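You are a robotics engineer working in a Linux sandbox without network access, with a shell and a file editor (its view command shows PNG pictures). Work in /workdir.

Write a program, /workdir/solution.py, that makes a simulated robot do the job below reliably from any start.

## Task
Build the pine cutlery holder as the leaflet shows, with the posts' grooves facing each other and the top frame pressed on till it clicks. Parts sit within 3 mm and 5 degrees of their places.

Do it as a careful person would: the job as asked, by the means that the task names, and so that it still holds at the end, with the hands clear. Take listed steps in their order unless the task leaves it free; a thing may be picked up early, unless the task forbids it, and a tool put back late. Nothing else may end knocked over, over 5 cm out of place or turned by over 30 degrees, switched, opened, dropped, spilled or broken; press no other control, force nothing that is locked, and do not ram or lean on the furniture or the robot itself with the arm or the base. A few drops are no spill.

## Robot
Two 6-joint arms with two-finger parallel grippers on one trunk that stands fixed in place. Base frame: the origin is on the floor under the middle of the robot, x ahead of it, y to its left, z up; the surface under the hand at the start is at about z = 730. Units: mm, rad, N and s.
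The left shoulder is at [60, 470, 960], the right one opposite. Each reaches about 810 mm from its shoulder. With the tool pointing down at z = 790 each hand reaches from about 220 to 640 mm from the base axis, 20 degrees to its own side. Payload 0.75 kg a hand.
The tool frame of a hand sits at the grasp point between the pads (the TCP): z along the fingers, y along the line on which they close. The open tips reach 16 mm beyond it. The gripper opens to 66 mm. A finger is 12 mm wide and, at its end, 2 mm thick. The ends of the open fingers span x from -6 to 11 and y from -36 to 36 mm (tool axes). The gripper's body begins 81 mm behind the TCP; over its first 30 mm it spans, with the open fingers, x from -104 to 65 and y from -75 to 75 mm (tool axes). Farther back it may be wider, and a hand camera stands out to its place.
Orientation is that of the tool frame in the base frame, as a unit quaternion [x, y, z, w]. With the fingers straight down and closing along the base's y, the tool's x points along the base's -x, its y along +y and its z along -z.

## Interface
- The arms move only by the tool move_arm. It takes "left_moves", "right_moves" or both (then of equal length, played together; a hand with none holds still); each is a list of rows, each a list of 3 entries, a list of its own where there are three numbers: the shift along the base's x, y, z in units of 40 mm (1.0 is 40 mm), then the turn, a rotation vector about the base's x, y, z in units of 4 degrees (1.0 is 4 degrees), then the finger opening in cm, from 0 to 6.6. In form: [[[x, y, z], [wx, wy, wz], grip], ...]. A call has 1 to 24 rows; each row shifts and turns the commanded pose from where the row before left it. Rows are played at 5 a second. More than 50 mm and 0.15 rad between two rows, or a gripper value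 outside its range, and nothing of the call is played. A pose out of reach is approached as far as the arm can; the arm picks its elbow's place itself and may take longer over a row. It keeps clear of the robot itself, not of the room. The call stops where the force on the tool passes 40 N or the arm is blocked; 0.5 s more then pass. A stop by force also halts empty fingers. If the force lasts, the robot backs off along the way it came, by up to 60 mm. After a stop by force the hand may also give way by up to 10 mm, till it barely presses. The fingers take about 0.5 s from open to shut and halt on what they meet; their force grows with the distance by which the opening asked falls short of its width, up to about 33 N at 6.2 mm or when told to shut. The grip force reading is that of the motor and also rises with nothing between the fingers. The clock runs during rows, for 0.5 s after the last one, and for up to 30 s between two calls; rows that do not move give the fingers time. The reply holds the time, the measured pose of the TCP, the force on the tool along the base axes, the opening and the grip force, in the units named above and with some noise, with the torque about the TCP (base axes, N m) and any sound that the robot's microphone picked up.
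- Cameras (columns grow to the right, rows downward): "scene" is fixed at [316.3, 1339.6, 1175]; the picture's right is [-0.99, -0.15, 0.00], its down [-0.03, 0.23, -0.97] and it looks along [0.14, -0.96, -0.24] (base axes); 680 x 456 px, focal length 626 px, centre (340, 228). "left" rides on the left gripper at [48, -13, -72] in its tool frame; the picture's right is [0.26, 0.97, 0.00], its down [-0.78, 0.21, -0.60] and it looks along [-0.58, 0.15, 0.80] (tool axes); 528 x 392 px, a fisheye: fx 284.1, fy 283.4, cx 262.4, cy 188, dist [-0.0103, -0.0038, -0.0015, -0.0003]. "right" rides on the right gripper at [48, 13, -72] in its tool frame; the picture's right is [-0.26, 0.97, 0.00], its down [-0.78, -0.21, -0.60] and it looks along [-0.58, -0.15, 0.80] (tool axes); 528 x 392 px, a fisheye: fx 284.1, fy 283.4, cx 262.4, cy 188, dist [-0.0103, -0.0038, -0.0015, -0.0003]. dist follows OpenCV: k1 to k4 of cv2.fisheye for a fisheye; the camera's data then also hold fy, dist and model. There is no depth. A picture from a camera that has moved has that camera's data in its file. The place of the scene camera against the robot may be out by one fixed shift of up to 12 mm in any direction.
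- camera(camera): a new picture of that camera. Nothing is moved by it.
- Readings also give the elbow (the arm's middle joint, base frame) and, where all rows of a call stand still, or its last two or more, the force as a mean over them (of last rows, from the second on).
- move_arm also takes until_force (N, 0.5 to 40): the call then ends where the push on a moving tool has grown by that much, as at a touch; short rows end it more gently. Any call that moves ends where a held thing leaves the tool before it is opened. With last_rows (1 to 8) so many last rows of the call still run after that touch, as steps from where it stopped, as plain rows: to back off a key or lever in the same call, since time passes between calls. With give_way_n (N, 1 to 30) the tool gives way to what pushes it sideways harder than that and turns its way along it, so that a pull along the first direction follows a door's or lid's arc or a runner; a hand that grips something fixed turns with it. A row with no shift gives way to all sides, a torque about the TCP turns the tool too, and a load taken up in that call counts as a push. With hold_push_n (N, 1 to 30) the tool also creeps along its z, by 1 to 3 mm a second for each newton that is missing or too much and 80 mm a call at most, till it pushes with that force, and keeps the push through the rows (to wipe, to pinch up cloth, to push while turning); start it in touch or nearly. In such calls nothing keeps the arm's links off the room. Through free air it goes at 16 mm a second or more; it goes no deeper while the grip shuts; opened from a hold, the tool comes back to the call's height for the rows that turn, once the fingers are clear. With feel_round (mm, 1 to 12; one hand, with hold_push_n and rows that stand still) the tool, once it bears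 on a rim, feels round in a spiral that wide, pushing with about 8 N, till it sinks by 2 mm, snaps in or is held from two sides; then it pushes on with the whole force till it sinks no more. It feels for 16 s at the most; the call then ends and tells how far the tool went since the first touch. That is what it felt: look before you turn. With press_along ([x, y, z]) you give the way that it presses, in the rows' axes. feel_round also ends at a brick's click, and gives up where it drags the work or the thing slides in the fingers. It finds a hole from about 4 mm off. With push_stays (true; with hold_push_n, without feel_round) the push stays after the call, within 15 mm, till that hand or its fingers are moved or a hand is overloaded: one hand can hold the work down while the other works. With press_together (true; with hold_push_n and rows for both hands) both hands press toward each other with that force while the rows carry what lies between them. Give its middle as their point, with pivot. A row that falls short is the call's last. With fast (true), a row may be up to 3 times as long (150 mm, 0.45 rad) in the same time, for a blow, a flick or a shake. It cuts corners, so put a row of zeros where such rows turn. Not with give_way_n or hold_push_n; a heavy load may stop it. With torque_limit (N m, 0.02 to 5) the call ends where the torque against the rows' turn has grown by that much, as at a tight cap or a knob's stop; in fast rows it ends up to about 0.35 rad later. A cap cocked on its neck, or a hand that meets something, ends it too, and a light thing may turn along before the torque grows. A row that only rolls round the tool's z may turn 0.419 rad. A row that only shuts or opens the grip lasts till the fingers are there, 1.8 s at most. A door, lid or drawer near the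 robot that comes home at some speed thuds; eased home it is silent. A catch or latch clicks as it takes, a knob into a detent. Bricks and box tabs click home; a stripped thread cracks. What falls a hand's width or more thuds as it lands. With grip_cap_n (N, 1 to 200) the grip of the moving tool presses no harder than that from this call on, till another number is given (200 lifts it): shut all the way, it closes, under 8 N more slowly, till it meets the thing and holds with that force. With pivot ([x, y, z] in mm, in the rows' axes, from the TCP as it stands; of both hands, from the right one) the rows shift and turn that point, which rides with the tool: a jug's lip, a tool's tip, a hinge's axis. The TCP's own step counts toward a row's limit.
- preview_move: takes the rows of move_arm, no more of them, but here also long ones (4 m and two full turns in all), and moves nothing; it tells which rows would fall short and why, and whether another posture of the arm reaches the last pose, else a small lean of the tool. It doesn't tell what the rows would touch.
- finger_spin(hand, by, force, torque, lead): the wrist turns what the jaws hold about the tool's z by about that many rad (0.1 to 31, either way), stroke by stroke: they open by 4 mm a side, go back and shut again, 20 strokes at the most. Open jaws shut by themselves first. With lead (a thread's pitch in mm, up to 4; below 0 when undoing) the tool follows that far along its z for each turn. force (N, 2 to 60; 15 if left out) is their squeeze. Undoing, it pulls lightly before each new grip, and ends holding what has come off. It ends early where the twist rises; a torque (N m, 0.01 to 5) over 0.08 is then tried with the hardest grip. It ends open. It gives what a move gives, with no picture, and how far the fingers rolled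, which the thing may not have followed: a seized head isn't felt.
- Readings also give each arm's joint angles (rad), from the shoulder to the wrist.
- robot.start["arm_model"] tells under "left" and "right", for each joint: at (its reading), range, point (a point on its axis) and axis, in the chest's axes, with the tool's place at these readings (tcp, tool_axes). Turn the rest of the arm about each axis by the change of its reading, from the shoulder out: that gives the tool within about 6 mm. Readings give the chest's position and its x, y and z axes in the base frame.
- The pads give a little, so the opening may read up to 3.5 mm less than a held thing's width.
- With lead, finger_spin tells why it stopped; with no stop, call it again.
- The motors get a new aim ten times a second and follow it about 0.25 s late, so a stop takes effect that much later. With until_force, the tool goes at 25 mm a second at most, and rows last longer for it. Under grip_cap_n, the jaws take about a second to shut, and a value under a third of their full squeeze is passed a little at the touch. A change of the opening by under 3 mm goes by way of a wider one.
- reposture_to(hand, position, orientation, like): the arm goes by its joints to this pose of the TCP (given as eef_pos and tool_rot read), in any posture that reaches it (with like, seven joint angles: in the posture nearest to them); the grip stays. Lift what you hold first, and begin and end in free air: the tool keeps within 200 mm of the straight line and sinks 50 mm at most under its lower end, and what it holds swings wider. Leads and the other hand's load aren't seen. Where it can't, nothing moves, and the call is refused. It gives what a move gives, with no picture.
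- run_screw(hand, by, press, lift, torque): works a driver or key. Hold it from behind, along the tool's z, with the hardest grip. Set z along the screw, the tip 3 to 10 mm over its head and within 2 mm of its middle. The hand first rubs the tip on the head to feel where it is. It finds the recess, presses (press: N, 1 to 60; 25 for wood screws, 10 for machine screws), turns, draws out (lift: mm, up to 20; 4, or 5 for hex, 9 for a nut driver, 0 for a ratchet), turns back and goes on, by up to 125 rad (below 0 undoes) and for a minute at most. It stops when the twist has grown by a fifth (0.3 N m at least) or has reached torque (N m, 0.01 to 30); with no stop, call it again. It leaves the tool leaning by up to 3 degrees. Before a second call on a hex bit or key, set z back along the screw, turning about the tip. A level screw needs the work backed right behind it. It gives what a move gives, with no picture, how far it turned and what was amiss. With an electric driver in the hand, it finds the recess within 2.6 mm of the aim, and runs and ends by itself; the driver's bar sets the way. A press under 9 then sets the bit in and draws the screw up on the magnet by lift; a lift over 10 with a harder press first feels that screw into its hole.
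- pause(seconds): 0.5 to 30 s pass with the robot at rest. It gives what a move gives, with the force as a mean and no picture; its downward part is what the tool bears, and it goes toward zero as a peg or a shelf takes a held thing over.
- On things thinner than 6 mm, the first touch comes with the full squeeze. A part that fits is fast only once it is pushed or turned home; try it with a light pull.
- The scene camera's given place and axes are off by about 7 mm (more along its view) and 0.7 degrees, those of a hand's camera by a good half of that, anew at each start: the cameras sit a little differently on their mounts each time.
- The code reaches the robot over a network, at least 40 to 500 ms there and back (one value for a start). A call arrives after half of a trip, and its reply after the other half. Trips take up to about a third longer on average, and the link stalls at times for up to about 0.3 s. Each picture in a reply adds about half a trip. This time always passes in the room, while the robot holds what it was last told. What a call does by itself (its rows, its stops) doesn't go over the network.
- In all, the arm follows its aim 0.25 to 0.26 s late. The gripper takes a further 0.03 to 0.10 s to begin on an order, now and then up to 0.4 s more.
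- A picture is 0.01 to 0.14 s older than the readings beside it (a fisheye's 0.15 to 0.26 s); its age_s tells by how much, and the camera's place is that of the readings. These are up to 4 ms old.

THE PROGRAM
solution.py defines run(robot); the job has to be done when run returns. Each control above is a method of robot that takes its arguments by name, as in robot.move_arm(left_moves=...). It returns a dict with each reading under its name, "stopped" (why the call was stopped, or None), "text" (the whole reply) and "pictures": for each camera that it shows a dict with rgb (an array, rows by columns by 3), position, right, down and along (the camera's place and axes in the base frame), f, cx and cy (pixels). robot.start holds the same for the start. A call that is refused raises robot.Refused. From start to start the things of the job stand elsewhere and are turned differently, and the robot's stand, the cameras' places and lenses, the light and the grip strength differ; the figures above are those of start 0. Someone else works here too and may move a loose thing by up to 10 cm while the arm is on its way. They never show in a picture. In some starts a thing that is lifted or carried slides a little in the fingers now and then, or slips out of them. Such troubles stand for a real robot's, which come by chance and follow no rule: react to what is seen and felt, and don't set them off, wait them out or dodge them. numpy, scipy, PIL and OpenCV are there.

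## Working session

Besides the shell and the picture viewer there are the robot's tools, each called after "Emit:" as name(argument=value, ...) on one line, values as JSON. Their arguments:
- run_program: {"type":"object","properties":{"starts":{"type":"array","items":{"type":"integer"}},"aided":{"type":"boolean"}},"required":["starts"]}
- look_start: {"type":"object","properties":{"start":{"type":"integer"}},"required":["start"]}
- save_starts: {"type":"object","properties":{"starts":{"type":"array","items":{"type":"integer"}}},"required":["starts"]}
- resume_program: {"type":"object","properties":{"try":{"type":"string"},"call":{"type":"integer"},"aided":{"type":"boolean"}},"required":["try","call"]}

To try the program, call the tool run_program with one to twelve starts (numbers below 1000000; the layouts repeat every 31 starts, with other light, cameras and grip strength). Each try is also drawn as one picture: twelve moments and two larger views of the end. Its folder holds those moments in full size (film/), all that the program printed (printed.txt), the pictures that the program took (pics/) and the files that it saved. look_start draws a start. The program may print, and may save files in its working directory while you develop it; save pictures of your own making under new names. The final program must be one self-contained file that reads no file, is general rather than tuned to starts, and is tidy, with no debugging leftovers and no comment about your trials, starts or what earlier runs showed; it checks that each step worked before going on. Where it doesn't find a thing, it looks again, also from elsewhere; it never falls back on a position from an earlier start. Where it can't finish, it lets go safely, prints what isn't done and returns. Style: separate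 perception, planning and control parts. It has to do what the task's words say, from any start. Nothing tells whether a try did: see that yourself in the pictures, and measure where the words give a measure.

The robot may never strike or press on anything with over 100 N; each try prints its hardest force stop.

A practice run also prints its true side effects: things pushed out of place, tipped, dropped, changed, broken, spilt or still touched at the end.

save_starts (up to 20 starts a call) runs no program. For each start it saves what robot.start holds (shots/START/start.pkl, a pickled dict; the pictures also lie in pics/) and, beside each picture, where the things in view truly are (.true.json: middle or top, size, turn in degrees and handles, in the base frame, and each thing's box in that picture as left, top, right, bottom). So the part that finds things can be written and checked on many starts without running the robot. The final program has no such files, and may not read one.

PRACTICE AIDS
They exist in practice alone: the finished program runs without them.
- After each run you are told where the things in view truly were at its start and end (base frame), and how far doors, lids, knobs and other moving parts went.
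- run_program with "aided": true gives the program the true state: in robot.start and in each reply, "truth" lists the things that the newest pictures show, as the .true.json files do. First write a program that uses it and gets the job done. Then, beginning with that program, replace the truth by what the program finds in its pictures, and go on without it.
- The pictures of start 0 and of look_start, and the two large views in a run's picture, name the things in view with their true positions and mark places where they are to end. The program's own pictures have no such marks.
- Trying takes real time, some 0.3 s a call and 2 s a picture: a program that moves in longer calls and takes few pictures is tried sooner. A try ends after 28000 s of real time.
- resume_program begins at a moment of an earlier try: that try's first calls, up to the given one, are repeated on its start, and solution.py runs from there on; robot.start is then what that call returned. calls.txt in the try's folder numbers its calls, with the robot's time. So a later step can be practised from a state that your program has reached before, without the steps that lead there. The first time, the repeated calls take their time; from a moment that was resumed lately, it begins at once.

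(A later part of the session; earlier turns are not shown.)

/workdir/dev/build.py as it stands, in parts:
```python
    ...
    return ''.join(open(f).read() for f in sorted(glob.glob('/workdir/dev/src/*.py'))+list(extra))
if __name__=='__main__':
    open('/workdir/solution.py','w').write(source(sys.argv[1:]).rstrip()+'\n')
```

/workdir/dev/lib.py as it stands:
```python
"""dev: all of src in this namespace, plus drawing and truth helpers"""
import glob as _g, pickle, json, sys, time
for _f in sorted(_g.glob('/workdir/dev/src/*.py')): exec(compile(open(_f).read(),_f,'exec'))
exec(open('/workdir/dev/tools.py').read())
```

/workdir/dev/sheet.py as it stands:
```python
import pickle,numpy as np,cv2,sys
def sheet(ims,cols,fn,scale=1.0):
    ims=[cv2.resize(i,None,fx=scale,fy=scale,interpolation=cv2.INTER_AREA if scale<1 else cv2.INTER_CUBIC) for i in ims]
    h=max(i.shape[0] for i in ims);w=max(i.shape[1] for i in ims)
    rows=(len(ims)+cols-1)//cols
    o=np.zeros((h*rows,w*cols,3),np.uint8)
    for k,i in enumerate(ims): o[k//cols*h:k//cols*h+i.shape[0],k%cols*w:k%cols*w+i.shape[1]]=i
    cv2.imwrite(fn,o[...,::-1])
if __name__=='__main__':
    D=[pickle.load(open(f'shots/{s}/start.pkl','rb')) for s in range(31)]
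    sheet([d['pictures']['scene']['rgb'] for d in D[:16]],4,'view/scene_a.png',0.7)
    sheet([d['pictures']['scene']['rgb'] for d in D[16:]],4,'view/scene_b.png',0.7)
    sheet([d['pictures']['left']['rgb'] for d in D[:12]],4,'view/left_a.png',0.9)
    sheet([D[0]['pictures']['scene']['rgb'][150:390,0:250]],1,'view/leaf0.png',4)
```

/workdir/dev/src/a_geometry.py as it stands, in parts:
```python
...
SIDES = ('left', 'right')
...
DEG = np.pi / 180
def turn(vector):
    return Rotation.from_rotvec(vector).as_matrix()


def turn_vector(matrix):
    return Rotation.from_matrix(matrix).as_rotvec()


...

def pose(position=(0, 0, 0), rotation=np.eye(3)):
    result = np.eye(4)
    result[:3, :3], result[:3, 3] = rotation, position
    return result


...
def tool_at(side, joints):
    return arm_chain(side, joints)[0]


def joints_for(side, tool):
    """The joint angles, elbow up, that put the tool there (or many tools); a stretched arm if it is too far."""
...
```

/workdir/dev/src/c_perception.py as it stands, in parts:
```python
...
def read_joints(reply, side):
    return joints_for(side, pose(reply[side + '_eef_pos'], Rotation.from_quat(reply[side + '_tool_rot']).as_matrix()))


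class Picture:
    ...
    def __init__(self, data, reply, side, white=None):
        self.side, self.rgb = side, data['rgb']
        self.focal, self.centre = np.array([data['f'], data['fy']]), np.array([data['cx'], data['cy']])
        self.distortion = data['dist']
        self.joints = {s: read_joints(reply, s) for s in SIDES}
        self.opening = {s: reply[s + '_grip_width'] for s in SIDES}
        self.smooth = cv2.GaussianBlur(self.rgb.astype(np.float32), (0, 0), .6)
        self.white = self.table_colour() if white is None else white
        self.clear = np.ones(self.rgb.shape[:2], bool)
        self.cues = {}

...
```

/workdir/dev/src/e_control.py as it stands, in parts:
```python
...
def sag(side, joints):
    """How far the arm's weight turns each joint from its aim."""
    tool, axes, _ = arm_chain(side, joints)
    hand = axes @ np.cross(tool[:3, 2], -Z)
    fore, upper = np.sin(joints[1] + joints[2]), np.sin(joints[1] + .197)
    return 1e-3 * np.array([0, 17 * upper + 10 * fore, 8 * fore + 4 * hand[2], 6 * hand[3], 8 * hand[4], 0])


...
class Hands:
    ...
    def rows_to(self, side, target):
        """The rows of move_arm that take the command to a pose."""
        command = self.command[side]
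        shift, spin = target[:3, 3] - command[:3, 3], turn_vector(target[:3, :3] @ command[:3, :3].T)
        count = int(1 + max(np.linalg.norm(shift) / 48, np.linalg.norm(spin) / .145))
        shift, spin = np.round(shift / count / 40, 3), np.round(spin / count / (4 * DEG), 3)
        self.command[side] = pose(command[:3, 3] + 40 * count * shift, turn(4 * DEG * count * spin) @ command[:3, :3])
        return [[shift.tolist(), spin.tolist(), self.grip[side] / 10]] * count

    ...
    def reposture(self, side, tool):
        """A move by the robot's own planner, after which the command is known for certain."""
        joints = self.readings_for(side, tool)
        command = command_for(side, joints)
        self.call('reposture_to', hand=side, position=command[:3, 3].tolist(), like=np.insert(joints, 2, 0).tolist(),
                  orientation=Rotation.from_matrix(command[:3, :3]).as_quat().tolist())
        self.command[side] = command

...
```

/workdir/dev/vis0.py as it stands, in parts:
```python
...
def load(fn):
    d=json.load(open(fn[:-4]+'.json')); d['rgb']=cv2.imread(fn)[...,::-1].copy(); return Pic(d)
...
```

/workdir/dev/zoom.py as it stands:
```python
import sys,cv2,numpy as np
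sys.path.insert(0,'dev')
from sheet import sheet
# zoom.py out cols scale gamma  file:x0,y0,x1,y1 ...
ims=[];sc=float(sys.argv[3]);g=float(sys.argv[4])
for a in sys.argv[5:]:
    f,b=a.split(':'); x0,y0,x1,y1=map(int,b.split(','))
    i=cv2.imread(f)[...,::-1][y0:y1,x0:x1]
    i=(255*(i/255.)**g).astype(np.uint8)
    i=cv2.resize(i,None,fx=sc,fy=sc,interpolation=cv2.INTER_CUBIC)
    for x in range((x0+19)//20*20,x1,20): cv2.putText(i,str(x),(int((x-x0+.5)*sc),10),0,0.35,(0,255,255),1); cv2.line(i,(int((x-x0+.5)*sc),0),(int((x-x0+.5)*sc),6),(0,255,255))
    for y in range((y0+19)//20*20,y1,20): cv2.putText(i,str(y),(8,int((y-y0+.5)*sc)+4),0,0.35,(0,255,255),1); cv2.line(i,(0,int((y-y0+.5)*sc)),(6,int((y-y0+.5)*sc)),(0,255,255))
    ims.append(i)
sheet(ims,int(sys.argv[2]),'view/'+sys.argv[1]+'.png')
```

Emit:
run_program(starts=[3,11,12,20])

```text
start 3: the program ran to its end; ended at 51 s after 23 calls; force stops 0; side effects: none; picture: runs/015_start3/film.png
truly, at the start (base frame, mm): pine base middle [457.0, 28.0, 740.0], turned -89.0 degrees; corner post middle [316.0, 400.0, 793.0], turned 4.0 degrees; corner post middle [321.0, 334.0, 793.0], turned -86.0 degrees; corner post middle [325.0, 269.0, 793.0], turned -176.0 degrees; corner post middle [330.0, 203.0, 793.0], turned 4.0 degrees; wide panel middle [405.0, 306.0, 782.0], turned 94.0 degrees; wide panel middle [490.0, 312.0, 782.0], turned 94.0 degrees; narrow panel middle [281.0, -144.0, 782.0], turned -98.0 degrees; narrow panel middle [365.0, -156.0, 782.0], turned -98.0 degrees; narrow panel middle [450.0, -167.0, 782.0], turned -98.0 degrees; top frame middle [446.0, -329.0, 752.0], turned 109.0 degrees; panel board middle [355.0, -230.0, 743.0], turned -98.0 degrees;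 post board middle [408.0, 306.0, 743.0], turned -86.0 degrees; cup middle [614.0, -117.0, 767.0], turned -86.0 degrees; silver sachet middle [587.0, 48.0, 733.0]; saucer middle [613.0, -100.0, 741.0], turned -90.0 degrees
truly, at the end (base frame, mm): pine base middle [457.0, 28.0, 740.0], turned -89.0 degrees; corner post middle [316.0, 400.0, 793.0], turned 4.0 degrees; corner post middle [321.0, 334.0, 793.0], turned -86.0 degrees; corner post middle [325.0, 269.0, 793.0], turned -176.0 degrees; corner post middle [330.0, 203.0, 793.0], turned 4.0 degrees; wide panel middle [405.0, 306.0, 782.0], turned 94.0 degrees; wide panel middle [490.0, 312.0, 782.0], turned 94.0 degrees; narrow panel middle [281.0, -144.0, 782.0], turned -98.0 degrees; narrow panel middle [365.0, -156.0, 782.0], turned -98.0 degrees; narrow panel middle [450.0, -167.0, 782.0], turned -98.0 degrees; top frame middle [446.0, -329.0, 752.0], turned 109.0 degrees; panel board middle [355.0, -230.0, 743.0], turned -98.0 degrees; cup middle [614.0, -117.0, 767.0], turned -86.0 degrees; saucer middle [613.0, -100.0, 741.0], turned -90.0 degrees; silver sachet middle [587.0, 48.0, 733.0]
[23 t50] Traceback (most recent call last):
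  File "<string>", line 65, in run
  File "solution.py", line 1448, in build
    self.survey()
    ~~~~~~~~~~~^^
  File "solution.py", line 1321, in survey
    self.search(self.kit.frame, carry(self.scene.pose(self.kit.boards[1]), np.array([80, 20, BOARD_THICKNESS])), 120, HALF_ROUND, tilt=2.5)
    ~~~~~~~~~~~^^^^^^^^^^^^^^^^^^^^^^^^^^^^^^^^^^^^^^^^^^^^^^^^^^^^^^^^^^^^^^^^^^^^^^^^^^^^^^^^^^^^^^^^^^^^^^^^^^^^^^^^^^^^^^^^^^^^^^^^^^^^
  File "solution.py", line 1303, in search
    raise Trouble(f'the {body.name} was not found')
<run_path>.Trouble: the top frame was not found

[23 t50] end, real 37s cpu 6s

start 11: the program ran to its end; ended at 210 s after 113 calls; force stops 0; side effects: ch post0 is still touched; picture: runs/015_start11/film.png
truly, at the start (base frame, mm): pine base middle [379.0, 22.0, 740.0], turned 129.0 degrees; corner post middle [224.0, 390.0, 793.0], turned 0.0 degrees; corner post middle [224.0, 324.0, 793.0], turned -90.0 degrees; corner post middle [223.0, 258.0, 793.0], turned 180.0 degrees; corner post middle [223.0, 192.0, 793.0], turned 0.0 degrees; wide panel middle [306.0, 289.0, 782.0], turned 90.0 degrees; wide panel middle [391.0, 288.0, 782.0], turned 90.0 degrees; narrow panel middle [219.0, -164.0, 782.0], turned -93.0 degrees; narrow panel middle [304.0, -169.0, 782.0], turned -93.0 degrees; narrow panel middle [388.0, -173.0, 782.0], turned -93.0 degrees; top frame middle [359.0, -309.0, 752.0], turned -111.0 degrees; panel board middle [300.0, -243.0, 743.0], turned -93.0 degrees; cup middle [564.0, -117.0, 767.0], turned -86.0 degrees; post board middle [309.0, 289.0, 743.0], turned -90.0 degrees; saucer middle [563.0, -100.0, 741.0], turned -90.0 degrees; silver sachet middle [537.0, 48.0, 733.0]
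truly, at the end (base frame, mm): pine base middle [288.0, 35.0, 740.0], turned 160.0 degrees; corner post middle [217.0, 20.0, 812.0], turned -21.0 degrees; corner post middle [224.0, 324.0, 793.0], turned -91.0 degrees; corner post middle [359.0, 48.0, 791.0], turned 159.0 degrees; corner post middle [333.0, -21.0, 791.0], turned 70.0 degrees; wide panel middle [306.0, 289.0, 782.0], turned 89.0 degrees; wide panel middle [391.0, 289.0, 782.0], turned 89.0 degrees; narrow panel middle [219.0, -164.0, 782.0], turned -93.0 degrees; narrow panel middle [304.0, -169.0, 782.0], turned -93.0 degrees; narrow panel middle [388.0, -173.0, 782.0], turned -93.0 degrees; top frame middle [359.0, -309.0, 752.0], turned -111.0 degrees; panel board middle [300.0, -243.0, 743.0], turned -93.0 degrees; post board middle [309.0, 289.0, 743.0], turned -91.0 degrees; silver sachet middle [537.0, 48.0, 733.0]; cup middle [564.0, -117.0, 767.0], turned -86.0 degrees; saucer middle [563.0, -100.0, 741.0], turned -90.0 degrees
truly, parts that move: kettle lid turns from 0 (shut) to 82 (open) degrees: -0 at the start, -0 to -0 on the way, -0 at the end
[14 t28] base [381.  18.] 128 cost 2.3 push left 0 at [ 42. -55.] -> [354. -11.] 148
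[24 t54] base [380.  18.] 128 cost 2.3 push left 0 at [ 42. -55.] -> [353. -12.] 148
[32 t71] base [353.  -8.] 147 cost 1.4 push right 10 at [-80. -20.] -> [277.  25.] 166
[42 t99] base [289.  31.] 158 cost 0.2
[70 t143] corner post l 5 dabs 2 final 2.82 3.67 0.40 1.44 -1.24 0.16 part 4:103/0.36/0.87
[99 t184] corner post l 0 dabs 2 final 6.08 -3.62 -0.21 -1.21 -0.19 1.04 part 3:142/0.35/0.79
[113 t210] Traceback (most recent call last):
  File "<string>", line 65, in run
  File "solution.py", line 1451, in build
    self.fit_part(self.planner.plan_step(self.kit.steps_left()[0])[0])
    ~~~~~~~~~~~~~^^^^^^^^^^^^^^^^^^^^^^^^^^^^^^^^^^^^^^^^^^^^^^^^^^^^^
  File "<string>", line 14, in g
  File "solution.py", line 1442, in fit_part
    self.carry_over(transfer)
    ~~~~~~~~~~~~~~~^^^^^^^^^^
  File "solution.py", line 1390, in carry_over
    self.watch(transfer)
    ~~~~~~~~~~^^^^^^^^^^
  File "<string>", line 14, in g
  File "solution.py", line 1382, in watch
    raise Trouble(f'the {body.name} is not where it should be')
<run_path>.Trouble: the base is not where it should be

[113 t210] end, real 190s cpu 13s

start 12: the program ran to its end; ended at 110 s after 52 calls; force stops 0; side effects: ch post3 is still touched; picture: runs/015_start12/film.png
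truly, at the start (base frame, mm): pine base middle [386.0, 93.0, 740.0], turned 173.0 degrees; corner post middle [310.0, 459.0, 793.0], turned 4.0 degrees; corner post middle [314.0, 393.0, 793.0], turned -86.0 degrees; corner post middle [319.0, 327.0, 793.0], turned -176.0 degrees; corner post middle [323.0, 261.0, 793.0], turned 4.0 degrees; wide panel middle [399.0, 364.0, 782.0], turned 94.0 degrees; wide panel middle [484.0, 370.0, 782.0], turned 94.0 degrees; narrow panel middle [274.0, -133.0, 782.0], turned -85.0 degrees; narrow panel middle [358.0, -126.0, 782.0], turned -85.0 degrees; narrow panel middle [443.0, -118.0, 782.0], turned -85.0 degrees; top frame middle [416.0, -304.0, 752.0], turned 71.0 degrees; panel board middle [365.0, -200.0, 743.0], turned -85.0 degrees; post board middle [401.0, 364.0, 743.0], turned -86.0 degrees; cup middle [614.0, -67.0, 767.0], turned -86.0 degrees; saucer middle [613.0, -50.0, 741.0], turned -90.0 degrees; silver sachet middle [587.0, 98.0, 733.0]
truly, at the end (base frame, mm): pine base middle [274.0, 42.0, 740.0], turned 156.0 degrees; corner post middle [310.0, 459.0, 793.0], turned 4.0 degrees; corner post middle [314.0, 393.0, 793.0], turned -86.0 degrees; corner post middle [319.0, 327.0, 793.0], turned -176.0 degrees; corner post middle [315.0, -23.0, 804.0], turned 66.0 degrees; wide panel middle [399.0, 364.0, 782.0], turned 94.0 degrees; wide panel middle [484.0, 370.0, 782.0], turned 94.0 degrees; narrow panel middle [274.0, -133.0, 782.0], turned -85.0 degrees; narrow panel middle [358.0, -126.0, 782.0], turned -85.0 degrees; narrow panel middle [443.0, -118.0, 782.0], turned -85.0 degrees; top frame middle [416.0, -304.0, 752.0], turned 71.0 degrees; panel board middle [365.0, -200.0, 743.0], turned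 -85.0 degrees; cup middle [614.0, -67.0, 767.0], turned -86.0 degrees; saucer middle [613.0, -50.0, 741.0], turned -90.0 degrees; silver sachet middle [587.0, 98.0, 733.0]; post board middle [401.0, 364.0, 743.0], turned -86.0 degrees
[12 t24] base [386.  85.] 171 cost 3.8 push left 10 at [-80.  20.] -> [308. 111.] 152
[24 t58] base [312. 107.] 154 cost 3.2 push left -10 at [ -0. -55.] -> [273.  26.] 154
[32 t78] base [275.  32.] 154 cost 0.1
[52 t110] Traceback (most recent call last):
  File "<string>", line 65, in run
  File "solution.py", line 1451, in build
    self.fit_part(self.planner.plan_step(self.kit.steps_left()[0])[0])
    ~~~~~~~~~~~~~^^^^^^^^^^^^^^^^^^^^^^^^^^^^^^^^^^^^^^^^^^^^^^^^^^^^^
  File "<string>", line 14, in g
  File "solution.py", line 1443, in fit_part
    self.enter(transfer)
    ~~~~~~~~~~^^^^^^^^^^
  File "solution.py", line 1412, in enter
    self.watch(transfer)
    ~~~~~~~~~~^^^^^^^^^^
  File "<string>", line 14, in g
  File "solution.py", line 1382, in watch
    raise Trouble(f'the {body.name} is not where it should be')
<run_path>.Trouble: the base is not where it should be

[52 t110] end, real 83s cpu 7s

start 20: the program ran to its end; ended at 331 s after 190 calls; force stops 0; side effects: ch long1 is still touched; ch long1 does not stay where it was left; picture: runs/015_start20/film.png
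truly, at the start (base frame, mm): pine base middle [365.0, 34.0, 740.0], turned 172.0 degrees; corner post middle [283.0, 457.0, 793.0], turned -18.0 degrees; corner post middle [263.0, 395.0, 793.0], turned -108.0 degrees; corner post middle [243.0, 332.0, 793.0], turned 162.0 degrees; corner post middle [222.0, 269.0, 793.0], turned -18.0 degrees; wide panel middle [331.0, 337.0, 782.0], turned 72.0 degrees; wide panel middle [412.0, 311.0, 782.0], turned 72.0 degrees; narrow panel middle [223.0, -128.0, 782.0], turned -91.0 degrees; narrow panel middle [308.0, -130.0, 782.0], turned -91.0 degrees; narrow panel middle [393.0, -131.0, 782.0], turned -91.0 degrees; top frame middle [275.0, -299.0, 752.0], turned 166.0 degrees; post board middle [333.0, 336.0, 743.0], turned -108.0 degrees; panel board middle [307.0, -205.0, 743.0], turned -91.0 degrees; silver sachet middle [537.0, 98.0, 733.0]; cutlery holder leaflet middle [708.0, 269.0, 863.0], turned -89.0 degrees; cup middle [564.0, -67.0, 767.0], turned -86.0 degrees
truly, at the end (base frame, mm): pine base middle [281.0, 51.0, 740.0], turned 174.0 degrees; corner post middle [223.0, 95.0, 791.0], turned -96.0 degrees; corner post middle [347.0, 81.0, 791.0], turned 173.0 degrees; corner post middle [339.0, 7.0, 792.0], turned 84.0 degrees; corner post middle [215.0, 21.0, 792.0], turned -6.0 degrees; wide panel middle [331.0, 337.0, 782.0], turned 72.0 degrees; wide panel middle [276.0, 16.0, 881.0], turned -6.0 degrees; narrow panel middle [223.0, -128.0, 782.0], turned -91.0 degrees; narrow panel middle [308.0, -130.0, 782.0], turned -91.0 degrees; narrow panel middle [393.0, -131.0, 782.0], turned -91.0 degrees; top frame middle [275.0, -299.0, 752.0], turned 166.0 degrees; panel board middle [307.0, -205.0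, 743.0], turned -91.0 degrees; cup middle [564.0, -67.0, 767.0], turned -86.0 degrees; silver sachet middle [537.0, 98.0, 733.0]; saucer middle [563.0, -50.0, 741.0], turned -90.0 degrees; post board middle [333.0, 336.0, 743.0], turned -108.0 degrees
truly, parts that move: kettle switch turns from 0 (shut) to 14 (open) degrees: 0 at the start, 0 to 0 on the way, 0 at the end; kettle lid turns from 0 (shut) to 82 (open) degrees: -0 at the start, -0 to -0 on the way, -0 at the end
[12 t24] base [363.  32.] 172 cost 1.9 push left 10 at [-80.   0.] -> [274.  45.] 172
[24 t58] base [282.  43.] 174 cost 0.5
[55 t105] corner post l 0 dabs 3 final 1.66 0.52 -1.08 0.27 -0.51 -0.14 part 3:140/0.84/0.73
[80 t148] corner post l 0 dabs 2 final 0.32 -0.16 -1.27 -0.03 -0.14 0.00 part 2:88/0.93/0.78
[106 t188] corner post l 0 dabs 2 final -0.42 1.78 -1.26 1.17 0.32 0.23 part 4:94/0.83/0.59
[133 t232] corner post l 0 dabs 2 final -1.78 -0.71 -0.48 -0.32 0.51 -0.18 part 1:64/0.78/0.56
[190 t331] Traceback (most recent call last):
  File "<string>", line 65, in run
  File "solution.py", line 1451, in build
    self.fit_part(self.planner.plan_step(self.kit.steps_left()[0])[0])
    ~~~~~~~~~~~~~^^^^^^^^^^^^^^^^^^^^^^^^^^^^^^^^^^^^^^^^^^^^^^^^^^^^^
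  File "<string>", line 14, in g
  File "solution.py", line 1443, in fit_part
    self.enter(transfer)
    ~~~~~~~~~~^^^^^^^^^^
  File "solution.py", line 1420, in enter
    raise Trouble(f'the {place.name} did not go in')
<run_path>.Trouble: the wide panel did not go in

[190 t331] end, real 372s cpu 20s
```

```bash
cd /workdir && cut -c1-230 runs/015_start20/detail.txt | sed -n 1,200p | grep -v "look view" | awk 'NR<32 || NR>58' | head -75; echo; cut -c1-230 runs/015_start11/detail.txt | sed -n 16,50p
```

```text
[3 t3] locate post board True 326.92 335.68 729.99 0.01 -0.01 -107.81 post board:53/1.00/0.99
[4 t3] locate panel board True 294.25 -205.87 730.00 -0.00 0.01 -85.15 panel board:39/0.90/0.82
[8 t14] locate base True 362.49 31.58 729.83 0.03 -0.02 171.83 base:137/0.88/0.97
[12 t24] locate top frame True 275.09 -302.31 737.91 0.20 -0.72 166.19 top frame:200/0.89/0.82
[12 t24] base [363.  32.] 172 cost 1.9 push left 10 at [-80.   0.] -> [274.  45.] 172
[14 t31] shut 0.0 19.0
[24 t58] locate base True 281.50 43.34 729.94 -0.03 -0.03 173.72 base:130/0.88/0.89
[24 t58] base [282.  43.] 174 cost 0.5
[24 t58] == corner post left part 3 lean 0 slot [-62.  37.] cost 0.0
[26 t63] look pick ov0 post board:49/0.90/0.97
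[28 t68] look pick ov0 post board:39/0.79/0.98
[30 t70] look pick ov0 post board:38/0.82/0.97
[31 t71] shut 17.5 24.8
[33 t74] look pick ov1 part 3:117/0.79/0.85
[37 t84]   carry_over seen -1.01 1.64 37.58 -0.25 -0.20 -0.46 | read -1.1 0.4 36.8 | held 2.18 0.29 -3.20 0.43 -0.90 -0.64 | F [ 3. -5.  1.] part 3:118/0.76/0.83 base:50/0.72/1.00
[39 t86]   carry_over seen 1.18 0.64 16.84 -0.03 -0.52 -0.02 | read 1.7 1.3 17.1 | held 2.13 0.33 -3.12 0.45 -0.80 -0.66 | F [ 1. -3. -0.] part 3:118/0.76/0.79 base:46/0.87/0.99
[41 t89]   enter seen -3.14 -1.09 18.93 -0.02 0.27 -0.22 | read -2.8 -0.7 19.0 | held 2.13 0.34 -3.11 0.45 -0.79 -0.67 | F [-1.  3.  1.] part 3:118/0.79/0.83 base:48/0.88/1.00
[43 t92]   enter seen -0.98 -1.73 11.52 -0.35 0.58 0.11 | read -0.8 -1.9 11.5 | held 2.05 0.33 -3.03 0.44 -0.71 -0.68 | F [ 1. -2.  4.] part 3:117/0.74/0.78 base:48/0.90/0.99
[45 t94]   enter seen -1.14 -1.89 11.34 -0.33 0.69 0.09 | read -1.3 -1.9 11.4 | held 2.07 0.35 -3.00 0.45 -0.70 -0.67 | F [-3.  3.  9.] part 3:117/0.75/0.84 base:47/0.91/0.99
[47 t97]   enter seen 0.20 -1.05 10.90 -0.31 0.49 0.12 | read 0.2 -1.2 10.8 | held 2.07 0.33 -2.98 0.45 -0.70 -0.66 | F [ 1. -2.  3.] part 3:115/0.75/0.86 base:46/0.85/1.00
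[49 t99]   enter seen -0.79 -0.01 6.98 -0.18 0.54 -0.06 | read 0.0 -0.1 6.4 | held 2.07 0.33 -2.97 0.45 -0.69 -0.67 | F [-1.  2.  1.] part 3:116/0.73/0.81 base:46/0.85/0.98
[51 t100]   push_home seen -0.61 -0.36 -0.93 -0.32 0.56 -0.26 | read -0.6 -0.8 -0.5 | held 1.94 0.36 -2.95 0.47 -0.60 -0.73 | F [ 1. -3.  8.] part 3:110/0.72/0.81 base:46/0.87/0.97
[55 t105] look release ov1 base:46/0.78/0.99
[55 t105] corner post l 0 dabs 3 final 1.66 0.52 -1.08 0.27 -0.51 -0.14 part 3:140/0.84/0.73
[55 t105] == corner post left part 2 lean 0 slot [-62. -37.] cost 0.0
[58 t113] look pick ov1 post board:44/0.98/0.99
[60 t117] look pick ov1 post board:35/0.97/1.00
[61 t119] shut 17.2 25.1
[63 t122] look pick ov2 part 2:58/0.90/0.92
[66 t130]   carry_over seen -3.27 1.53 35.73 0.22 -0.31 -0.21 | read -2.0 0.8 36.7 | held 0.48 1.84 0.71 0.06 -0.64 0.05 | F [ 1. -0.  1.] part 2:61/0.82/0.85 base:95/0.87/0.96
[68 t132]   carry_over seen -0.04 -0.87 20.28 0.08 0.09 0.22 | read -0.2 -0.8 20.0 | held 0.45 1.66 0.74 -0.06 -0.54 0.05 | F [-1.  1.  1.] part 2:59/0.88/0.85 base:85/0.81/0.94
[123 t220]   enter seen 5.27 3.45 21.11 0.41 -0.62 -0.13 | read 5.2 3.4 21.0 | held -0.09 0.37 -0.27 0.12 0.15 0.25 | F [ 1. -1.  2.] part 1:43/0.70/0.78 base:75/0.87/0.98
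[125 t224]   enter seen 0.54 0.02 10.21 0.49 -0.55 -0.04 | read 0.4 0.1 10.0 | held -0.06 0.42 -0.27 0.12 0.16 0.24 | F [-0. -2.  3.] part 1:43/0.86/0.76 base:64/0.75/0.98
[127 t225]   enter seen 0.39 0.18 6.48 0.45 -0.68 -0.07 | read 0.9 0.0 6.7 | held -0.04 0.42 -0.29 0.10 0.15 0.28 | F [ 0. -2.  3.] part 1:43/0.86/0.78 base:62/0.76/0.96
[129 t227]   push_home seen 1.50 0.57 -0.78 0.34 -0.65 -0.18 | read 1.5 0.9 -1.0 | held -0.21 0.07 -0.06 -0.18 0.48 0.14 | F [-1.  3. 13.] part 1:37/0.84/0.77 base:62/0.76/0.96
[133 t232] look release ov4 base:82/0.79/0.90
[133 t232] corner post l 0 dabs 2 final -1.78 -0.71 -0.48 -0.32 0.51 -0.18 part 1:64/0.78/0.56
[133 t232] == wide panel left part 6 lean 0 slot [ 0. 37.] cost 0.1
[138 t243] look pick ov4 post board:28/0.64/1.00
[140 t246] look pick ov4 post board:21/0.95/0.95
[141 t248] shut 5.1 25.5
[143 t250] look pick ov4 part 6:40/0.82/0.88
[146 t257]   carry_over seen 1.53 1.20 116.03 1.20 0.29 -0.45 | read -0.5 0.9 116.1 | held 0.91 1.72 -1.15 0.99 -0.34 -0.20 | F [-2.  2. -1.] part 6:40/0.80/0.96 base:40/0.57/0.96
[148 t260]   carry_over seen 1.04 -1.48 97.55 0.03 -0.24 -0.09 | read 0.8 -1.4 98.0 | held 1.08 1.78 -1.32 1.04 -0.47 -0.21 | F [  6. -10.   0.] part 6:40/0.82/0.95 base:41/0.59/0.99
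[150 t264]   enter seen 2.09 -2.15 98.11 -0.83 -0.83 -0.50 | read 2.1 -2.5 97.9 | held 1.16 1.81 -1.36 1.04 -0.52 -0.23 | F [ 0. -2.  3.] part 6:40/0.82/0.94 base:40/0.68/0.95
[152 t267]   enter seen 2.72 -0.12 88.26 0.16 -0.81 0.44 | read 2.9 -0.7 89.0 | held 1.39 1.87 -1.62 1.06 -0.71 -0.27 | F [ 1. -3.  6.] part 6:40/0.88/0.97 base:40/0.68/0.99
[154 t270]   enter seen -0.24 -1.32 88.39 -0.14 -0.26 0.23 | read -0.9 -1.7 88.4 | held 1.55 1.90 -1.76 1.06 -0.80 -0.30 | F [ 1. -2.  6.] part 6:40/0.88/0.93 base:40/0.75/0.95
[156 t274]   enter seen -1.96 -0.32 87.96 0.14 -0.22 0.34 | read -1.8 0.5 87.9 | held 1.67 1.89 -1.82 1.05 -0.88 -0.31 | F [ 0. -2.  3.] part 6:40/0.88/0.97 base:41/0.66/0.98
[158 t277]   enter seen -1.86 0.19 88.08 0.11 -0.34 -0.36 | read -1.7 0.2 88.1 | held 1.79 1.89 -1.92 1.04 -0.99 -0.32 | F [ 0. -1.  3.] part 6:40/0.88/0.95 base:40/0.62/0.98
[160 t281]   enter seen 1.30 -1.11 88.49 -0.09 -0.44 0.01 | read 1.0 -1.7 88.8 | held 1.90 1.89 -1.99 1.03 -1.07 -0.32 | F [ 0. -3.  6.] part 6:40/0.88/0.98 base:40/0.72/0.95
[162 t284]   enter seen 0.24 0.22 88.50 0.03 -0.51 0.31 | read 0.1 0.4 88.5 | held 1.99 1.90 -2.01 1.03 -1.13 -0.33 | F [ 1. -2.  5.] part 6:40/0.88/0.92 base:40/0.65/0.98
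[164 t287]   enter seen 0.28 0.52 88.52 0.10 -0.60 -0.22 | read 0.2 0.8 88.5 | held 2.08 1.89 -2.12 1.01 -1.21 -0.33 | F [ 1. -2.  4.] part 6:40/0.88/0.95 base:40/0.68/0.96
[166 t291]   enter seen 0.14 0.81 87.95 -0.05 -0.59 0.08 | read -0.2 0.6 87.7 | held 2.19 1.85 -2.12 0.98 -1.26 -0.35 | F [ 0. -2.  2.] part 6:40/0.90/0.95 base:40/0.65/0.93
[168 t294]   enter seen 0.57 -2.38 88.45 -0.37 -0.77 0.25 | read 0.5 -2.4 88.8 | held 2.25 1.85 -2.17 0.98 -1.32 -0.35 | F [ 2. -6.  9.] part 6:40/0.85/0.94 base:41/0.63/0.94
[170 t298]   enter seen 0.51 0.47 88.12 -0.13 -1.02 -0.53 | read 0.8 0.3 88.2 | held 2.31 1.87 -2.21 0.99 -1.37 -0.35 | F [ 1. -4.  7.] part 6:40/0.85/0.93 base:40/0.70/0.94
[172 t301]   enter seen 0.83 0.11 88.52 -0.42 -0.51 -0.03 | read 0.8 -0.0 88.4 | held 2.37 1.87 -2.23 0.98 -1.42 -0.35 | F [ 0. -3.  7.] part 6:40/0.85/0.94 base:40/0.65/0.94
[174 t304]   enter seen 0.62 0.35 88.62 -0.27 -0.43 0.33 | read 0.7 0.2 88.6 | held 2.41 1.88 -2.26 1.00 -1.45 -0.36 | F [ 1. -3.  6.] part 6:40/0.85/0.97 base:40/0.60/0.98
[176 t308]   enter seen -2.09 -0.65 88.38 -0.10 -0.23 -0.50 | read -2.4 0.1 88.3 | held 2.43 1.89 -2.29 1.00 -1.46 -0.37 | F [ 1. -2.  2.] part 6:40/0.82/0.94 base:41/0.73/0.94
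[178 t311]   enter seen -1.13 0.75 87.14 0.01 -0.15 -0.25 | read -1.5 0.8 87.2 | held 2.46 1.90 -2.28 1.01 -1.47 -0.35 | F [-0. -1.  3.] part 6:40/0.82/0.93 base:41/0.76/0.95
[180 t314]   enter seen 0.99 -0.98 88.72 -0.38 -0.41 0.19 | read 1.6 -1.8 89.0 | held 2.47 1.89 -2.27 1.01 -1.47 -0.35 | F [ 2. -5.  8.] part 6:40/0.82/0.94 base:40/0.70/0.94
[182 t318]   enter seen -1.04 1.33 87.01 -0.03 -0.34 0.08 | read -1.0 2.2 86.7 | held 2.53 1.84 -2.23 0.95 -1.53 -0.37 | F [ 2. -2.  4.] part 6:40/0.85/0.93 base:41/0.73/0.94
[184 t321]   enter seen 0.83 -2.13 88.78 -0.31 -0.54 0.04 | read 0.9 -2.7 88.8 | held 2.58 1.85 -2.22 0.98 -1.59 -0.37 | F [ 2. -5.  7.] part 6:40/0.85/0.95 base:41/0.61/0.94
[186 t324]   enter seen 0.04 0.37 88.94 -0.20 -0.47 0.15 | read -0.3 0.5 89.0 | held 2.61 1.85 -2.23 0.98 -1.63 -0.37 | F [ 2. -4.  6.] part 6:40/0.85/0.93 base:40/0.75/0.98
[188 t328]   enter seen -0.02 -0.80 88.71 -0.21 -0.54 -0.05 | read -0.0 -0.7 88.7 | held 2.66 1.83 -2.23 0.97 -1.67 -0.38 | F [ 2. -6.  8.] part 6:40/0.85/0.97 base:41/0.71/0.95
[190 t331]   enter seen -0.11 0.95 87.99 -0.04 -0.44 0.01 | read -0.3 1.3 87.8 | held 2.67 1.81 -2.19 0.94 -1.67 -0.38 | F [ 1. -1.  3.] part 6:40/0.88/0.97 base:40/0.72/0.94
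[190 t331] Traceback (most recent call last):
  File "<string>", line 65, in run
  File "solution.py", line 1451, in build
    self.fit_part(self.planner.plan_step(self.kit.steps_left()[0])[0])
    ~~~~~~~~~~~~~^^^^^^^^^^^^^^^^^^^^^^^^^^^^^^^^^^^^^^^^^^^^^^^^^^^^^
  File "<string>", line 14, in g
  File "solution.py", line 1443, in fit_part
    self.enter(transfer)
    ~~~~~~~~~~^^^^^^^^^^
  File "solution.py", line 1420, in enter

[32 t71] base [353.  -8.] 147 cost 1.4 push right 10 at [-80. -20.] -> [277.  25.] 166
[34 t78] shut 0.1 23.4
[42 t99] look view ov1 post board:69/0.93/0.99 panel board:24/0.79/1.00
[42 t99] locate base True 289.04 30.51 729.19 -0.04 -0.08 158.46 base:126/0.91/0.97
[42 t99] base [289.  31.] 158 cost 0.2
[42 t99] == corner post left part 4 lean 5 slot [-62.  37.] cost 0.1
[47 t112] look pick ov1 post board:26/0.96/1.00
[49 t115] look pick ov1 post board:19/1.00/1.00
[50 t117] shut 16.7 29.8
[52 t119] look pick ov1 part 4:83/0.78/0.80
[56 t128]   carry_over seen 8.04 -9.49 45.43 -1.24 -0.72 0.98 | read 0.5 -1.9 39.6 | held 1.52 0.66 1.63 0.16 0.81 -1.25 | F [ 2. -4.  1.] part 4:83/0.86/0.79 base:50/0.82/1.00
[58 t130]   carry_over seen -1.43 0.43 16.33 0.37 -0.03 0.37 | read -1.2 1.6 16.3 | held 1.54 0.77 1.65 0.14 0.77 -1.14 | F [-0.  1. -0.] part 4:83/0.87/0.87 base:56/0.79/0.99
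[60 t133]   enter seen -2.59 -5.06 22.02 -1.03 0.22 -0.45 | read -2.0 -4.9 21.2 | held 1.56 0.77 1.63 0.17 0.76 -1.08 | F [-1.  0.  2.] part 4:83/0.83/0.86 base:58/0.74/0.99
[62 t135]   enter seen 0.23 0.59 11.91 -0.08 0.58 0.13 | read 0.3 0.1 12.4 | held 1.61 0.74 1.68 0.12 0.73 -1.03 | F [-1. -2.  3.] part 4:81/0.85/0.92 base:44/0.84/0.99
[64 t137]   enter seen -0.08 -0.10 7.26 0.05 0.42 0.08 | read 0.5 0.2 7.6 | held 1.66 0.69 1.71 0.08 0.68 -1.04 | F [ 0. -2.  3.] part 4:80/0.84/0.91 base:44/0.86/0.99
[66 t138]   push_home seen 0.06 -0.40 -0.99 -0.06 0.47 0.06 | read 0.0 -0.5 -0.7 | held 1.66 0.74 1.76 0.05 0.66 -1.02 | F [-0. -1.  8.] part 4:75/0.81/0.89 base:44/0.77/0.99
[70 t143] look release ov1 base:42/0.79/0.99
[70 t143] corner post l 5 dabs 2 final 2.82 3.67 0.40 1.44 -1.24 0.16 part 4:103/0.36/0.87
[70 t143] == corner post left part 3 lean 0 slot [-62. -37.] cost 0.0
[73 t150] look pick ov2 post board:29/0.76/0.95
[75 t154] look pick ov2 post board:26/0.69/0.99
[77 t156] look pick ov2 post board:25/0.68/0.99
[79 t157] look pick ov2 post board:25/0.68/0.96
[80 t158] shut 17.1 30.4
[82 t161] look pick ov2 part 3:120/0.78/0.94
[85 t169]   carry_over seen -1.01 4.32 41.69 0.76 -0.15 -0.41 | read -2.5 0.5 37.4 | held 0.92 -2.87 -0.53 -0.35 -2.15 -1.47 | F [ 3. -4.  0.] part 3:120/0.72/0.80 base:31/0.87/0.98
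[87 t171]   carry_over seen 0.89 -1.30 18.69 -0.24 -0.36 0.13 | read 1.3 -1.2 19.2 | held 0.84 -2.94 -0.64 -0.36 -2.15 -1.39 | F [-3.  3.  1.] part 3:119/0.72/0.83 base:28/0.82/0.92
[89 t174]   enter seen -5.51 4.03 20.98 0.59 0.91 0.02 | read -5.1 3.6 20.5 | held 0.88 -2.92 -0.72 -0.33 -2.22 -1.32 | F [ 0. -0.  2.] part 3:119/0.74/0.82 base:29/0.79/0.94
[91 t176]   enter seen -0.00 -0.71 11.15 0.01 0.51 0.39 | read -0.3 -0.5 10.7 | held 0.90 -2.95 -0.70 -0.37 -2.20 -1.26 | F [ 0. -1.  3.] part 3:119/0.76/0.88 base:25/0.68/0.92
[93 t178]   enter seen -0.22 -0.42 6.79 0.01 0.51 0.26 | read -0.3 -0.6 7.0 | held 0.90 -2.92 -0.69 -0.35 -2.19 -1.24 | F [ 0. -1.  3.] part 3:115/0.74/0.88 base:24/0.75/0.92
[95 t180]   push_home seen 0.92 -1.13 -0.30 -0.21 0.55 1.14 | read -1.1 -0.2 -0.4 | held 1.25 -3.32 -0.52 -0.57 -2.36 -1.34 | F [-1. -0. 11.] part 3:109/0.66/0.93 base:23/0.61/0.91
[99 t184] look release ov2 base:27/0.59/0.99
[99 t184] corner post l 0 dabs 2 final 6.08 -3.62 -0.21 -1.21 -0.19 1.04 part 3:142/0.35/0.79
[99 t184] == corner post left part 1 lean 0 slot [62. 37.] cost 0.0
[102 t191] look pick ov3 post board:42/0.79/1.00
```

View /workdir/runs/015_start11/ov01.jpg

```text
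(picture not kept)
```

```bash
cd /workdir && cat > dev/t23.py <<'E'
from lib import *
np.set_printoptions(precision=1)
def rep(fn):
    log=[('start',{},{})]+pickle.load(open(fn,'rb')); cmd={}; out=[]
    for n,(name,a,o) in enumerate(log):
        if name=='reposture_to': cmd[a['hand']]=pose(a['position'],Rotation.from_quat(a['orientation']).as_matrix())
        if name=='move_arm':
            for side in SIDES:
                if side+'_moves' in a and side in cmd:
                    T=cmd[side]; rows=a[side+'_moves']
                    for s,w,g in rows: T=pose(T[:3,3]+40*np.array(s),turn(np.array(w)*4*DEG)@T[:3,:3])
                    cmd[side]=T; out.append((n,side,T,rows,o))
    return out
if __name__=='__main__':
  for n,side,T,rows,o in rep(sys.argv[1]):
    if int(sys.argv[2])<=n<=int(sys.argv[3]):
        q=read_joints(o,side); c=joints_for(side,T); R=tool_at(side,q)
        print(n,len(rows),'cmd',T[:3,3],'read-cmd',R[:3,3]-T[:3,3],'lead',1e3*(c+sag(side,q)-q),'rot',turn_vector(R[:3,:3]@T[:3,:3].T)/DEG,'w',o[side+'_grip_width'])
E
python dev/t23.py runs/015_start11/log.pkl 53 70;python dev/t23.py runs/015_start20/log.pkl 144 190
```

```text
53 5 cmd [228.9 195.1 976. ] read-cmd [ -3.2   4.5 -11.2] lead [ -1.   -6.8 -10.9   0.6  -0.7  -0.3] rot [ 1.8  1.2 -0.1] w 16.7
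54 20 cmd [339.2  -6.3 982.2] read-cmd [  1.3   3.5 -10.5] lead [ 6.9 11.1 -3.4 -4.5 -3.5  7.6] rot [ 1.3  1.  -0.1] w 16.7
55 7 cmd [347.6 -17.8 885.9] read-cmd [ -1.1   3.1 -10.9] lead [ 0.7  6.7  5.3  1.1 -5.7  1.2] rot [ 1.3  0.7 -0. ] w 16.7
57 7 cmd [338.7 -22.5 859.8] read-cmd [ -2.9   3.1 -13.5] lead [ 0.1  0.5  8.4 -5.2 -8.3 -1.4] rot [1.5 1.1 0.2] w 16.7
59 9 cmd [341.9 -21.2 857.2] read-cmd [-3.   0.6 -6.3] lead [-5.3 13.7  7.2  3.3 -3.1  1.5] rot [ 0.8  0.3 -0.4] w 16.7
61 10 cmd [339.6 -16.8 846.7] read-cmd [-2.9  0.7 -5.3] lead [-4.4 14.3  9.2  1.6 -5.9 -5.2] rot [0.8 0.4 0. ] w 16.7
63 3 cmd [339.6 -16.8 842.7] read-cmd [-2.3  0.5 -5.6] lead [ -3.5   9.1  18.1   1.3 -12.5  -4.2] rot [0.9 0.4 0. ] w 16.7
65 4 cmd [339.6 -16.8 830.7] read-cmd [-1.9  0.6 -1.6] lead [ -2.9  15.8  19.2   1.5 -17.4  -3.6] rot [0.8 0.4 0. ] w 16.7
67 2 cmd [339.6 -16.8 841.2] read-cmd [ -3.    1.9 -12.1] lead [-3.2  3.2  7.   0.9 -1.3 -6. ] rot [1.2 0.6 0.1] w 16.7
68 1 cmd [339.6 -16.8 841.2] read-cmd [ -4.    3.9 -12. ] lead [-2.8  5.7  2.4  0.2 -7.8 -3.4] rot [1.6 0.9 0. ] w 40.1
69 8 cmd [338.  -15.6 901.8] read-cmd [ -3.    4.1 -19.5] lead [-1.  -4.2 -4.3 -0.3 -1.  -0.2] rot [ 2.1  1.2 -0. ] w 40.1
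144 21 cmd [306.    0.7 957.2] read-cmd [  0.3   5.1 -10. ] lead [ 5.3 12.6 -7.8 -0.7 -3.8 -8. ] rot [1.5 0.8 0.8] w 5.0
145 5 cmd [306.9   2.8 955.2] read-cmd [  0.    2.  -11.7] lead [ 3.   1.2  6.4 -3.3 -5.4  3. ] rot [1.4 0.9 0. ] w 5.0
147 10 cmd [305.7   3.8 942.2] read-cmd [ -0.2   0.4 -16.4] lead [  0.7 -11.9  13.3  -1.7  -3.6   6.1] rot [ 1.6  0.9 -0.3] w 5.0
149 10 cmd [307.9   3.9 930.2] read-cmd [-2.   0.4 -3.7] lead [-2.9 17.3  4.3 -0.2 -0.6  5.4] rot [ 0.5  0.2 -0.5] w 5.0
151 11 cmd [306.1   5.2 919.6] read-cmd [ 0.9 -0.4 -2.4] lead [  1.8   9.   23.2  -1.7 -11.9   4.8] rot [ 0.5  0.4 -0.2] w 5.0
153 11 cmd [304.9   5.4 919.6] read-cmd [-0.7 -1.7 -2.6] lead [-0.9  9.3 21.9 -5.1 -8.9  3.5] rot [ 0.3  0.5 -0.2] w 5.0
155 11 cmd [305.2   6.2 919.6] read-cmd [-2.2 -0.9 -3.2] lead [ -3.3   9.3  19.9  -3.5 -13.1  -3.2] rot [0.6 0.6 0. ] w 5.0
157 11 cmd [306.6   6.2 919.6] read-cmd [-3.3 -0.7 -3.1] lead [ -4.9  12.1  15.3  -3.4 -11.4   0.9] rot [ 0.6  0.6 -0.3] w 5.0
159 11 cmd [307.9   6.1 919.6] read-cmd [-1.9 -2.4 -2.3] lead [ -3.2   7.   27.2  -5.7 -14.6   5.5] rot [ 0.4  0.6 -0.5] w 5.0
161 11 cmd [307.1   6.9 919.6] read-cmd [-2.1 -1.6 -2.3] lead [ -3.2   8.6  24.2  -4.6 -15.    1.3] rot [ 0.5  0.6 -0.2] w 5.0
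163 11 cmd [306.9   6.6 919.6] read-cmd [-1.9 -1.1 -2.3] lead [ -3.    8.6  24.2  -3.3 -16.7   1.6] rot [ 0.6  0.6 -0.2] w 5.0
165 11 cmd [306.5   6.2 919.6] read-cmd [-1.8 -0.2 -3.2] lead [ -1.   11.6  15.9  -6.2 -10.7  -1.8] rot [0.5 0.7 0.1] w 5.0
167 11 cmd [306.3   5.7 919.6] read-cmd [-1.7 -2.5 -2.2] lead [-2.2  9.  23.7 -7.5 -9.6 -2.8] rot [0.2 0.6 0.1] w 5.0
169 11 cmd [305.9   7.2 919.6] read-cmd [-1.2 -2.1 -2.3] lead [ -3.3   8.4  24.4  -1.9 -11.2   4.8] rot [ 0.4  0.3 -0.5] w 5.0
171 11 cmd [306.4   7.  919.6] read-cmd [-0.6 -1.9 -2.3] lead [-2.1 11.  19.7 -2.  -5.2  3.4] rot [ 0.2  0.2 -0.3] w 5.0
173 11 cmd [305.7   7.  919.6] read-cmd [ 0.2 -1.7 -2.3] lead [ -0.2   8.3  24.7  -2.6 -10.   -2.8] rot [0.3 0.3 0.2] w 5.0
175 11 cmd [305.1   6.6 919.6] read-cmd [-2.  -2.  -2.8] lead [ -3.8   6.7  25.9  -3.9 -15.2   2.6] rot [ 0.6  0.5 -0.3] w 5.0
177 11 cmd [306.5   7.  919.6] read-cmd [-2.5 -1.1 -4.1] lead [ -3.5   7.6  19.8  -4.7 -12.9   3.9] rot [ 0.7  0.7 -0.4] w 5.0
179 11 cmd [307.1   6.3 919.6] read-cmd [-0.9 -2.4 -2.1] lead [ -1.8   8.4  25.2  -5.4 -10.   -0.3] rot [ 0.2  0.5 -0. ] w 5.0
181 11 cmd [306.4   7.  919.6] read-cmd [-1.7 -0.3 -4.2] lead [ -2.2   9.4  16.3  -2.9 -10.1  -3. ] rot [0.7 0.5 0.1] w 5.0
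183 11 cmd [306.9   6.  919.6] read-cmd [-0.9 -3.2 -2.3] lead [ -2.9   4.1  32.2  -4.3 -14.4   0.3] rot [ 0.3  0.4 -0.2] w 5.0
185 11 cmd [306.4   7.5 919.6] read-cmd [-1.  -2.  -2.2] lead [ -1.7   6.4  28.3  -5.  -15.6  -2.4] rot [0.4 0.6 0.1] w 5.0
187 11 cmd [306.2   7.2 919.6] read-cmd [-1.  -2.9 -2.4] lead [ -2.5   3.1  33.5  -5.  -17.5   0.8] rot [ 0.4  0.6 -0.2] w 5.0
189 11 cmd [306.1   7.7 919.6] read-cmd [-0.8 -1.5 -3.4] lead [ -1.    3.6  29.4  -4.7 -18.4   0.2] rot [ 0.7  0.7 -0.1] w 5.0
```

```bash
cd /workdir && ls runs/015_start20/pics | grep png | sed -n 48,60p | tr '\n' ' '; python dev/zoom.py a 3 3.5 .6 runs/015_start20/pics/146_left.png:160,0,360,170 runs/015_start20/pics/148_left.png:160,0,360,170 runs/015_start20/pics/162_left.png:160,0,360,170
```

```text
150_left.png 152_left.png 154_left.png 156_left.png 161_left.png 167_left.png 169_left.png 172_left.png 176_left.png 178_left.png 180_left.png 182_left.png 184_left.png [ WARN:0@0.009] global loadsave.cpp:275 findDecoder imread_('runs/015_start20/pics/146_left.png'): can't open/read file: check file path/integrity
Traceback (most recent call last):
  File "/workdir/dev/zoom.py", line 8, in <module>
    i=cv2.imread(f)[...,::-1][y0:y1,x0:x1]
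      ~~~~~~~~~~~~~^^^^^^^^^^
TypeError: 'NoneType' object is not subscriptable
```

View /workdir/runs/015_start20/ov04.jpg

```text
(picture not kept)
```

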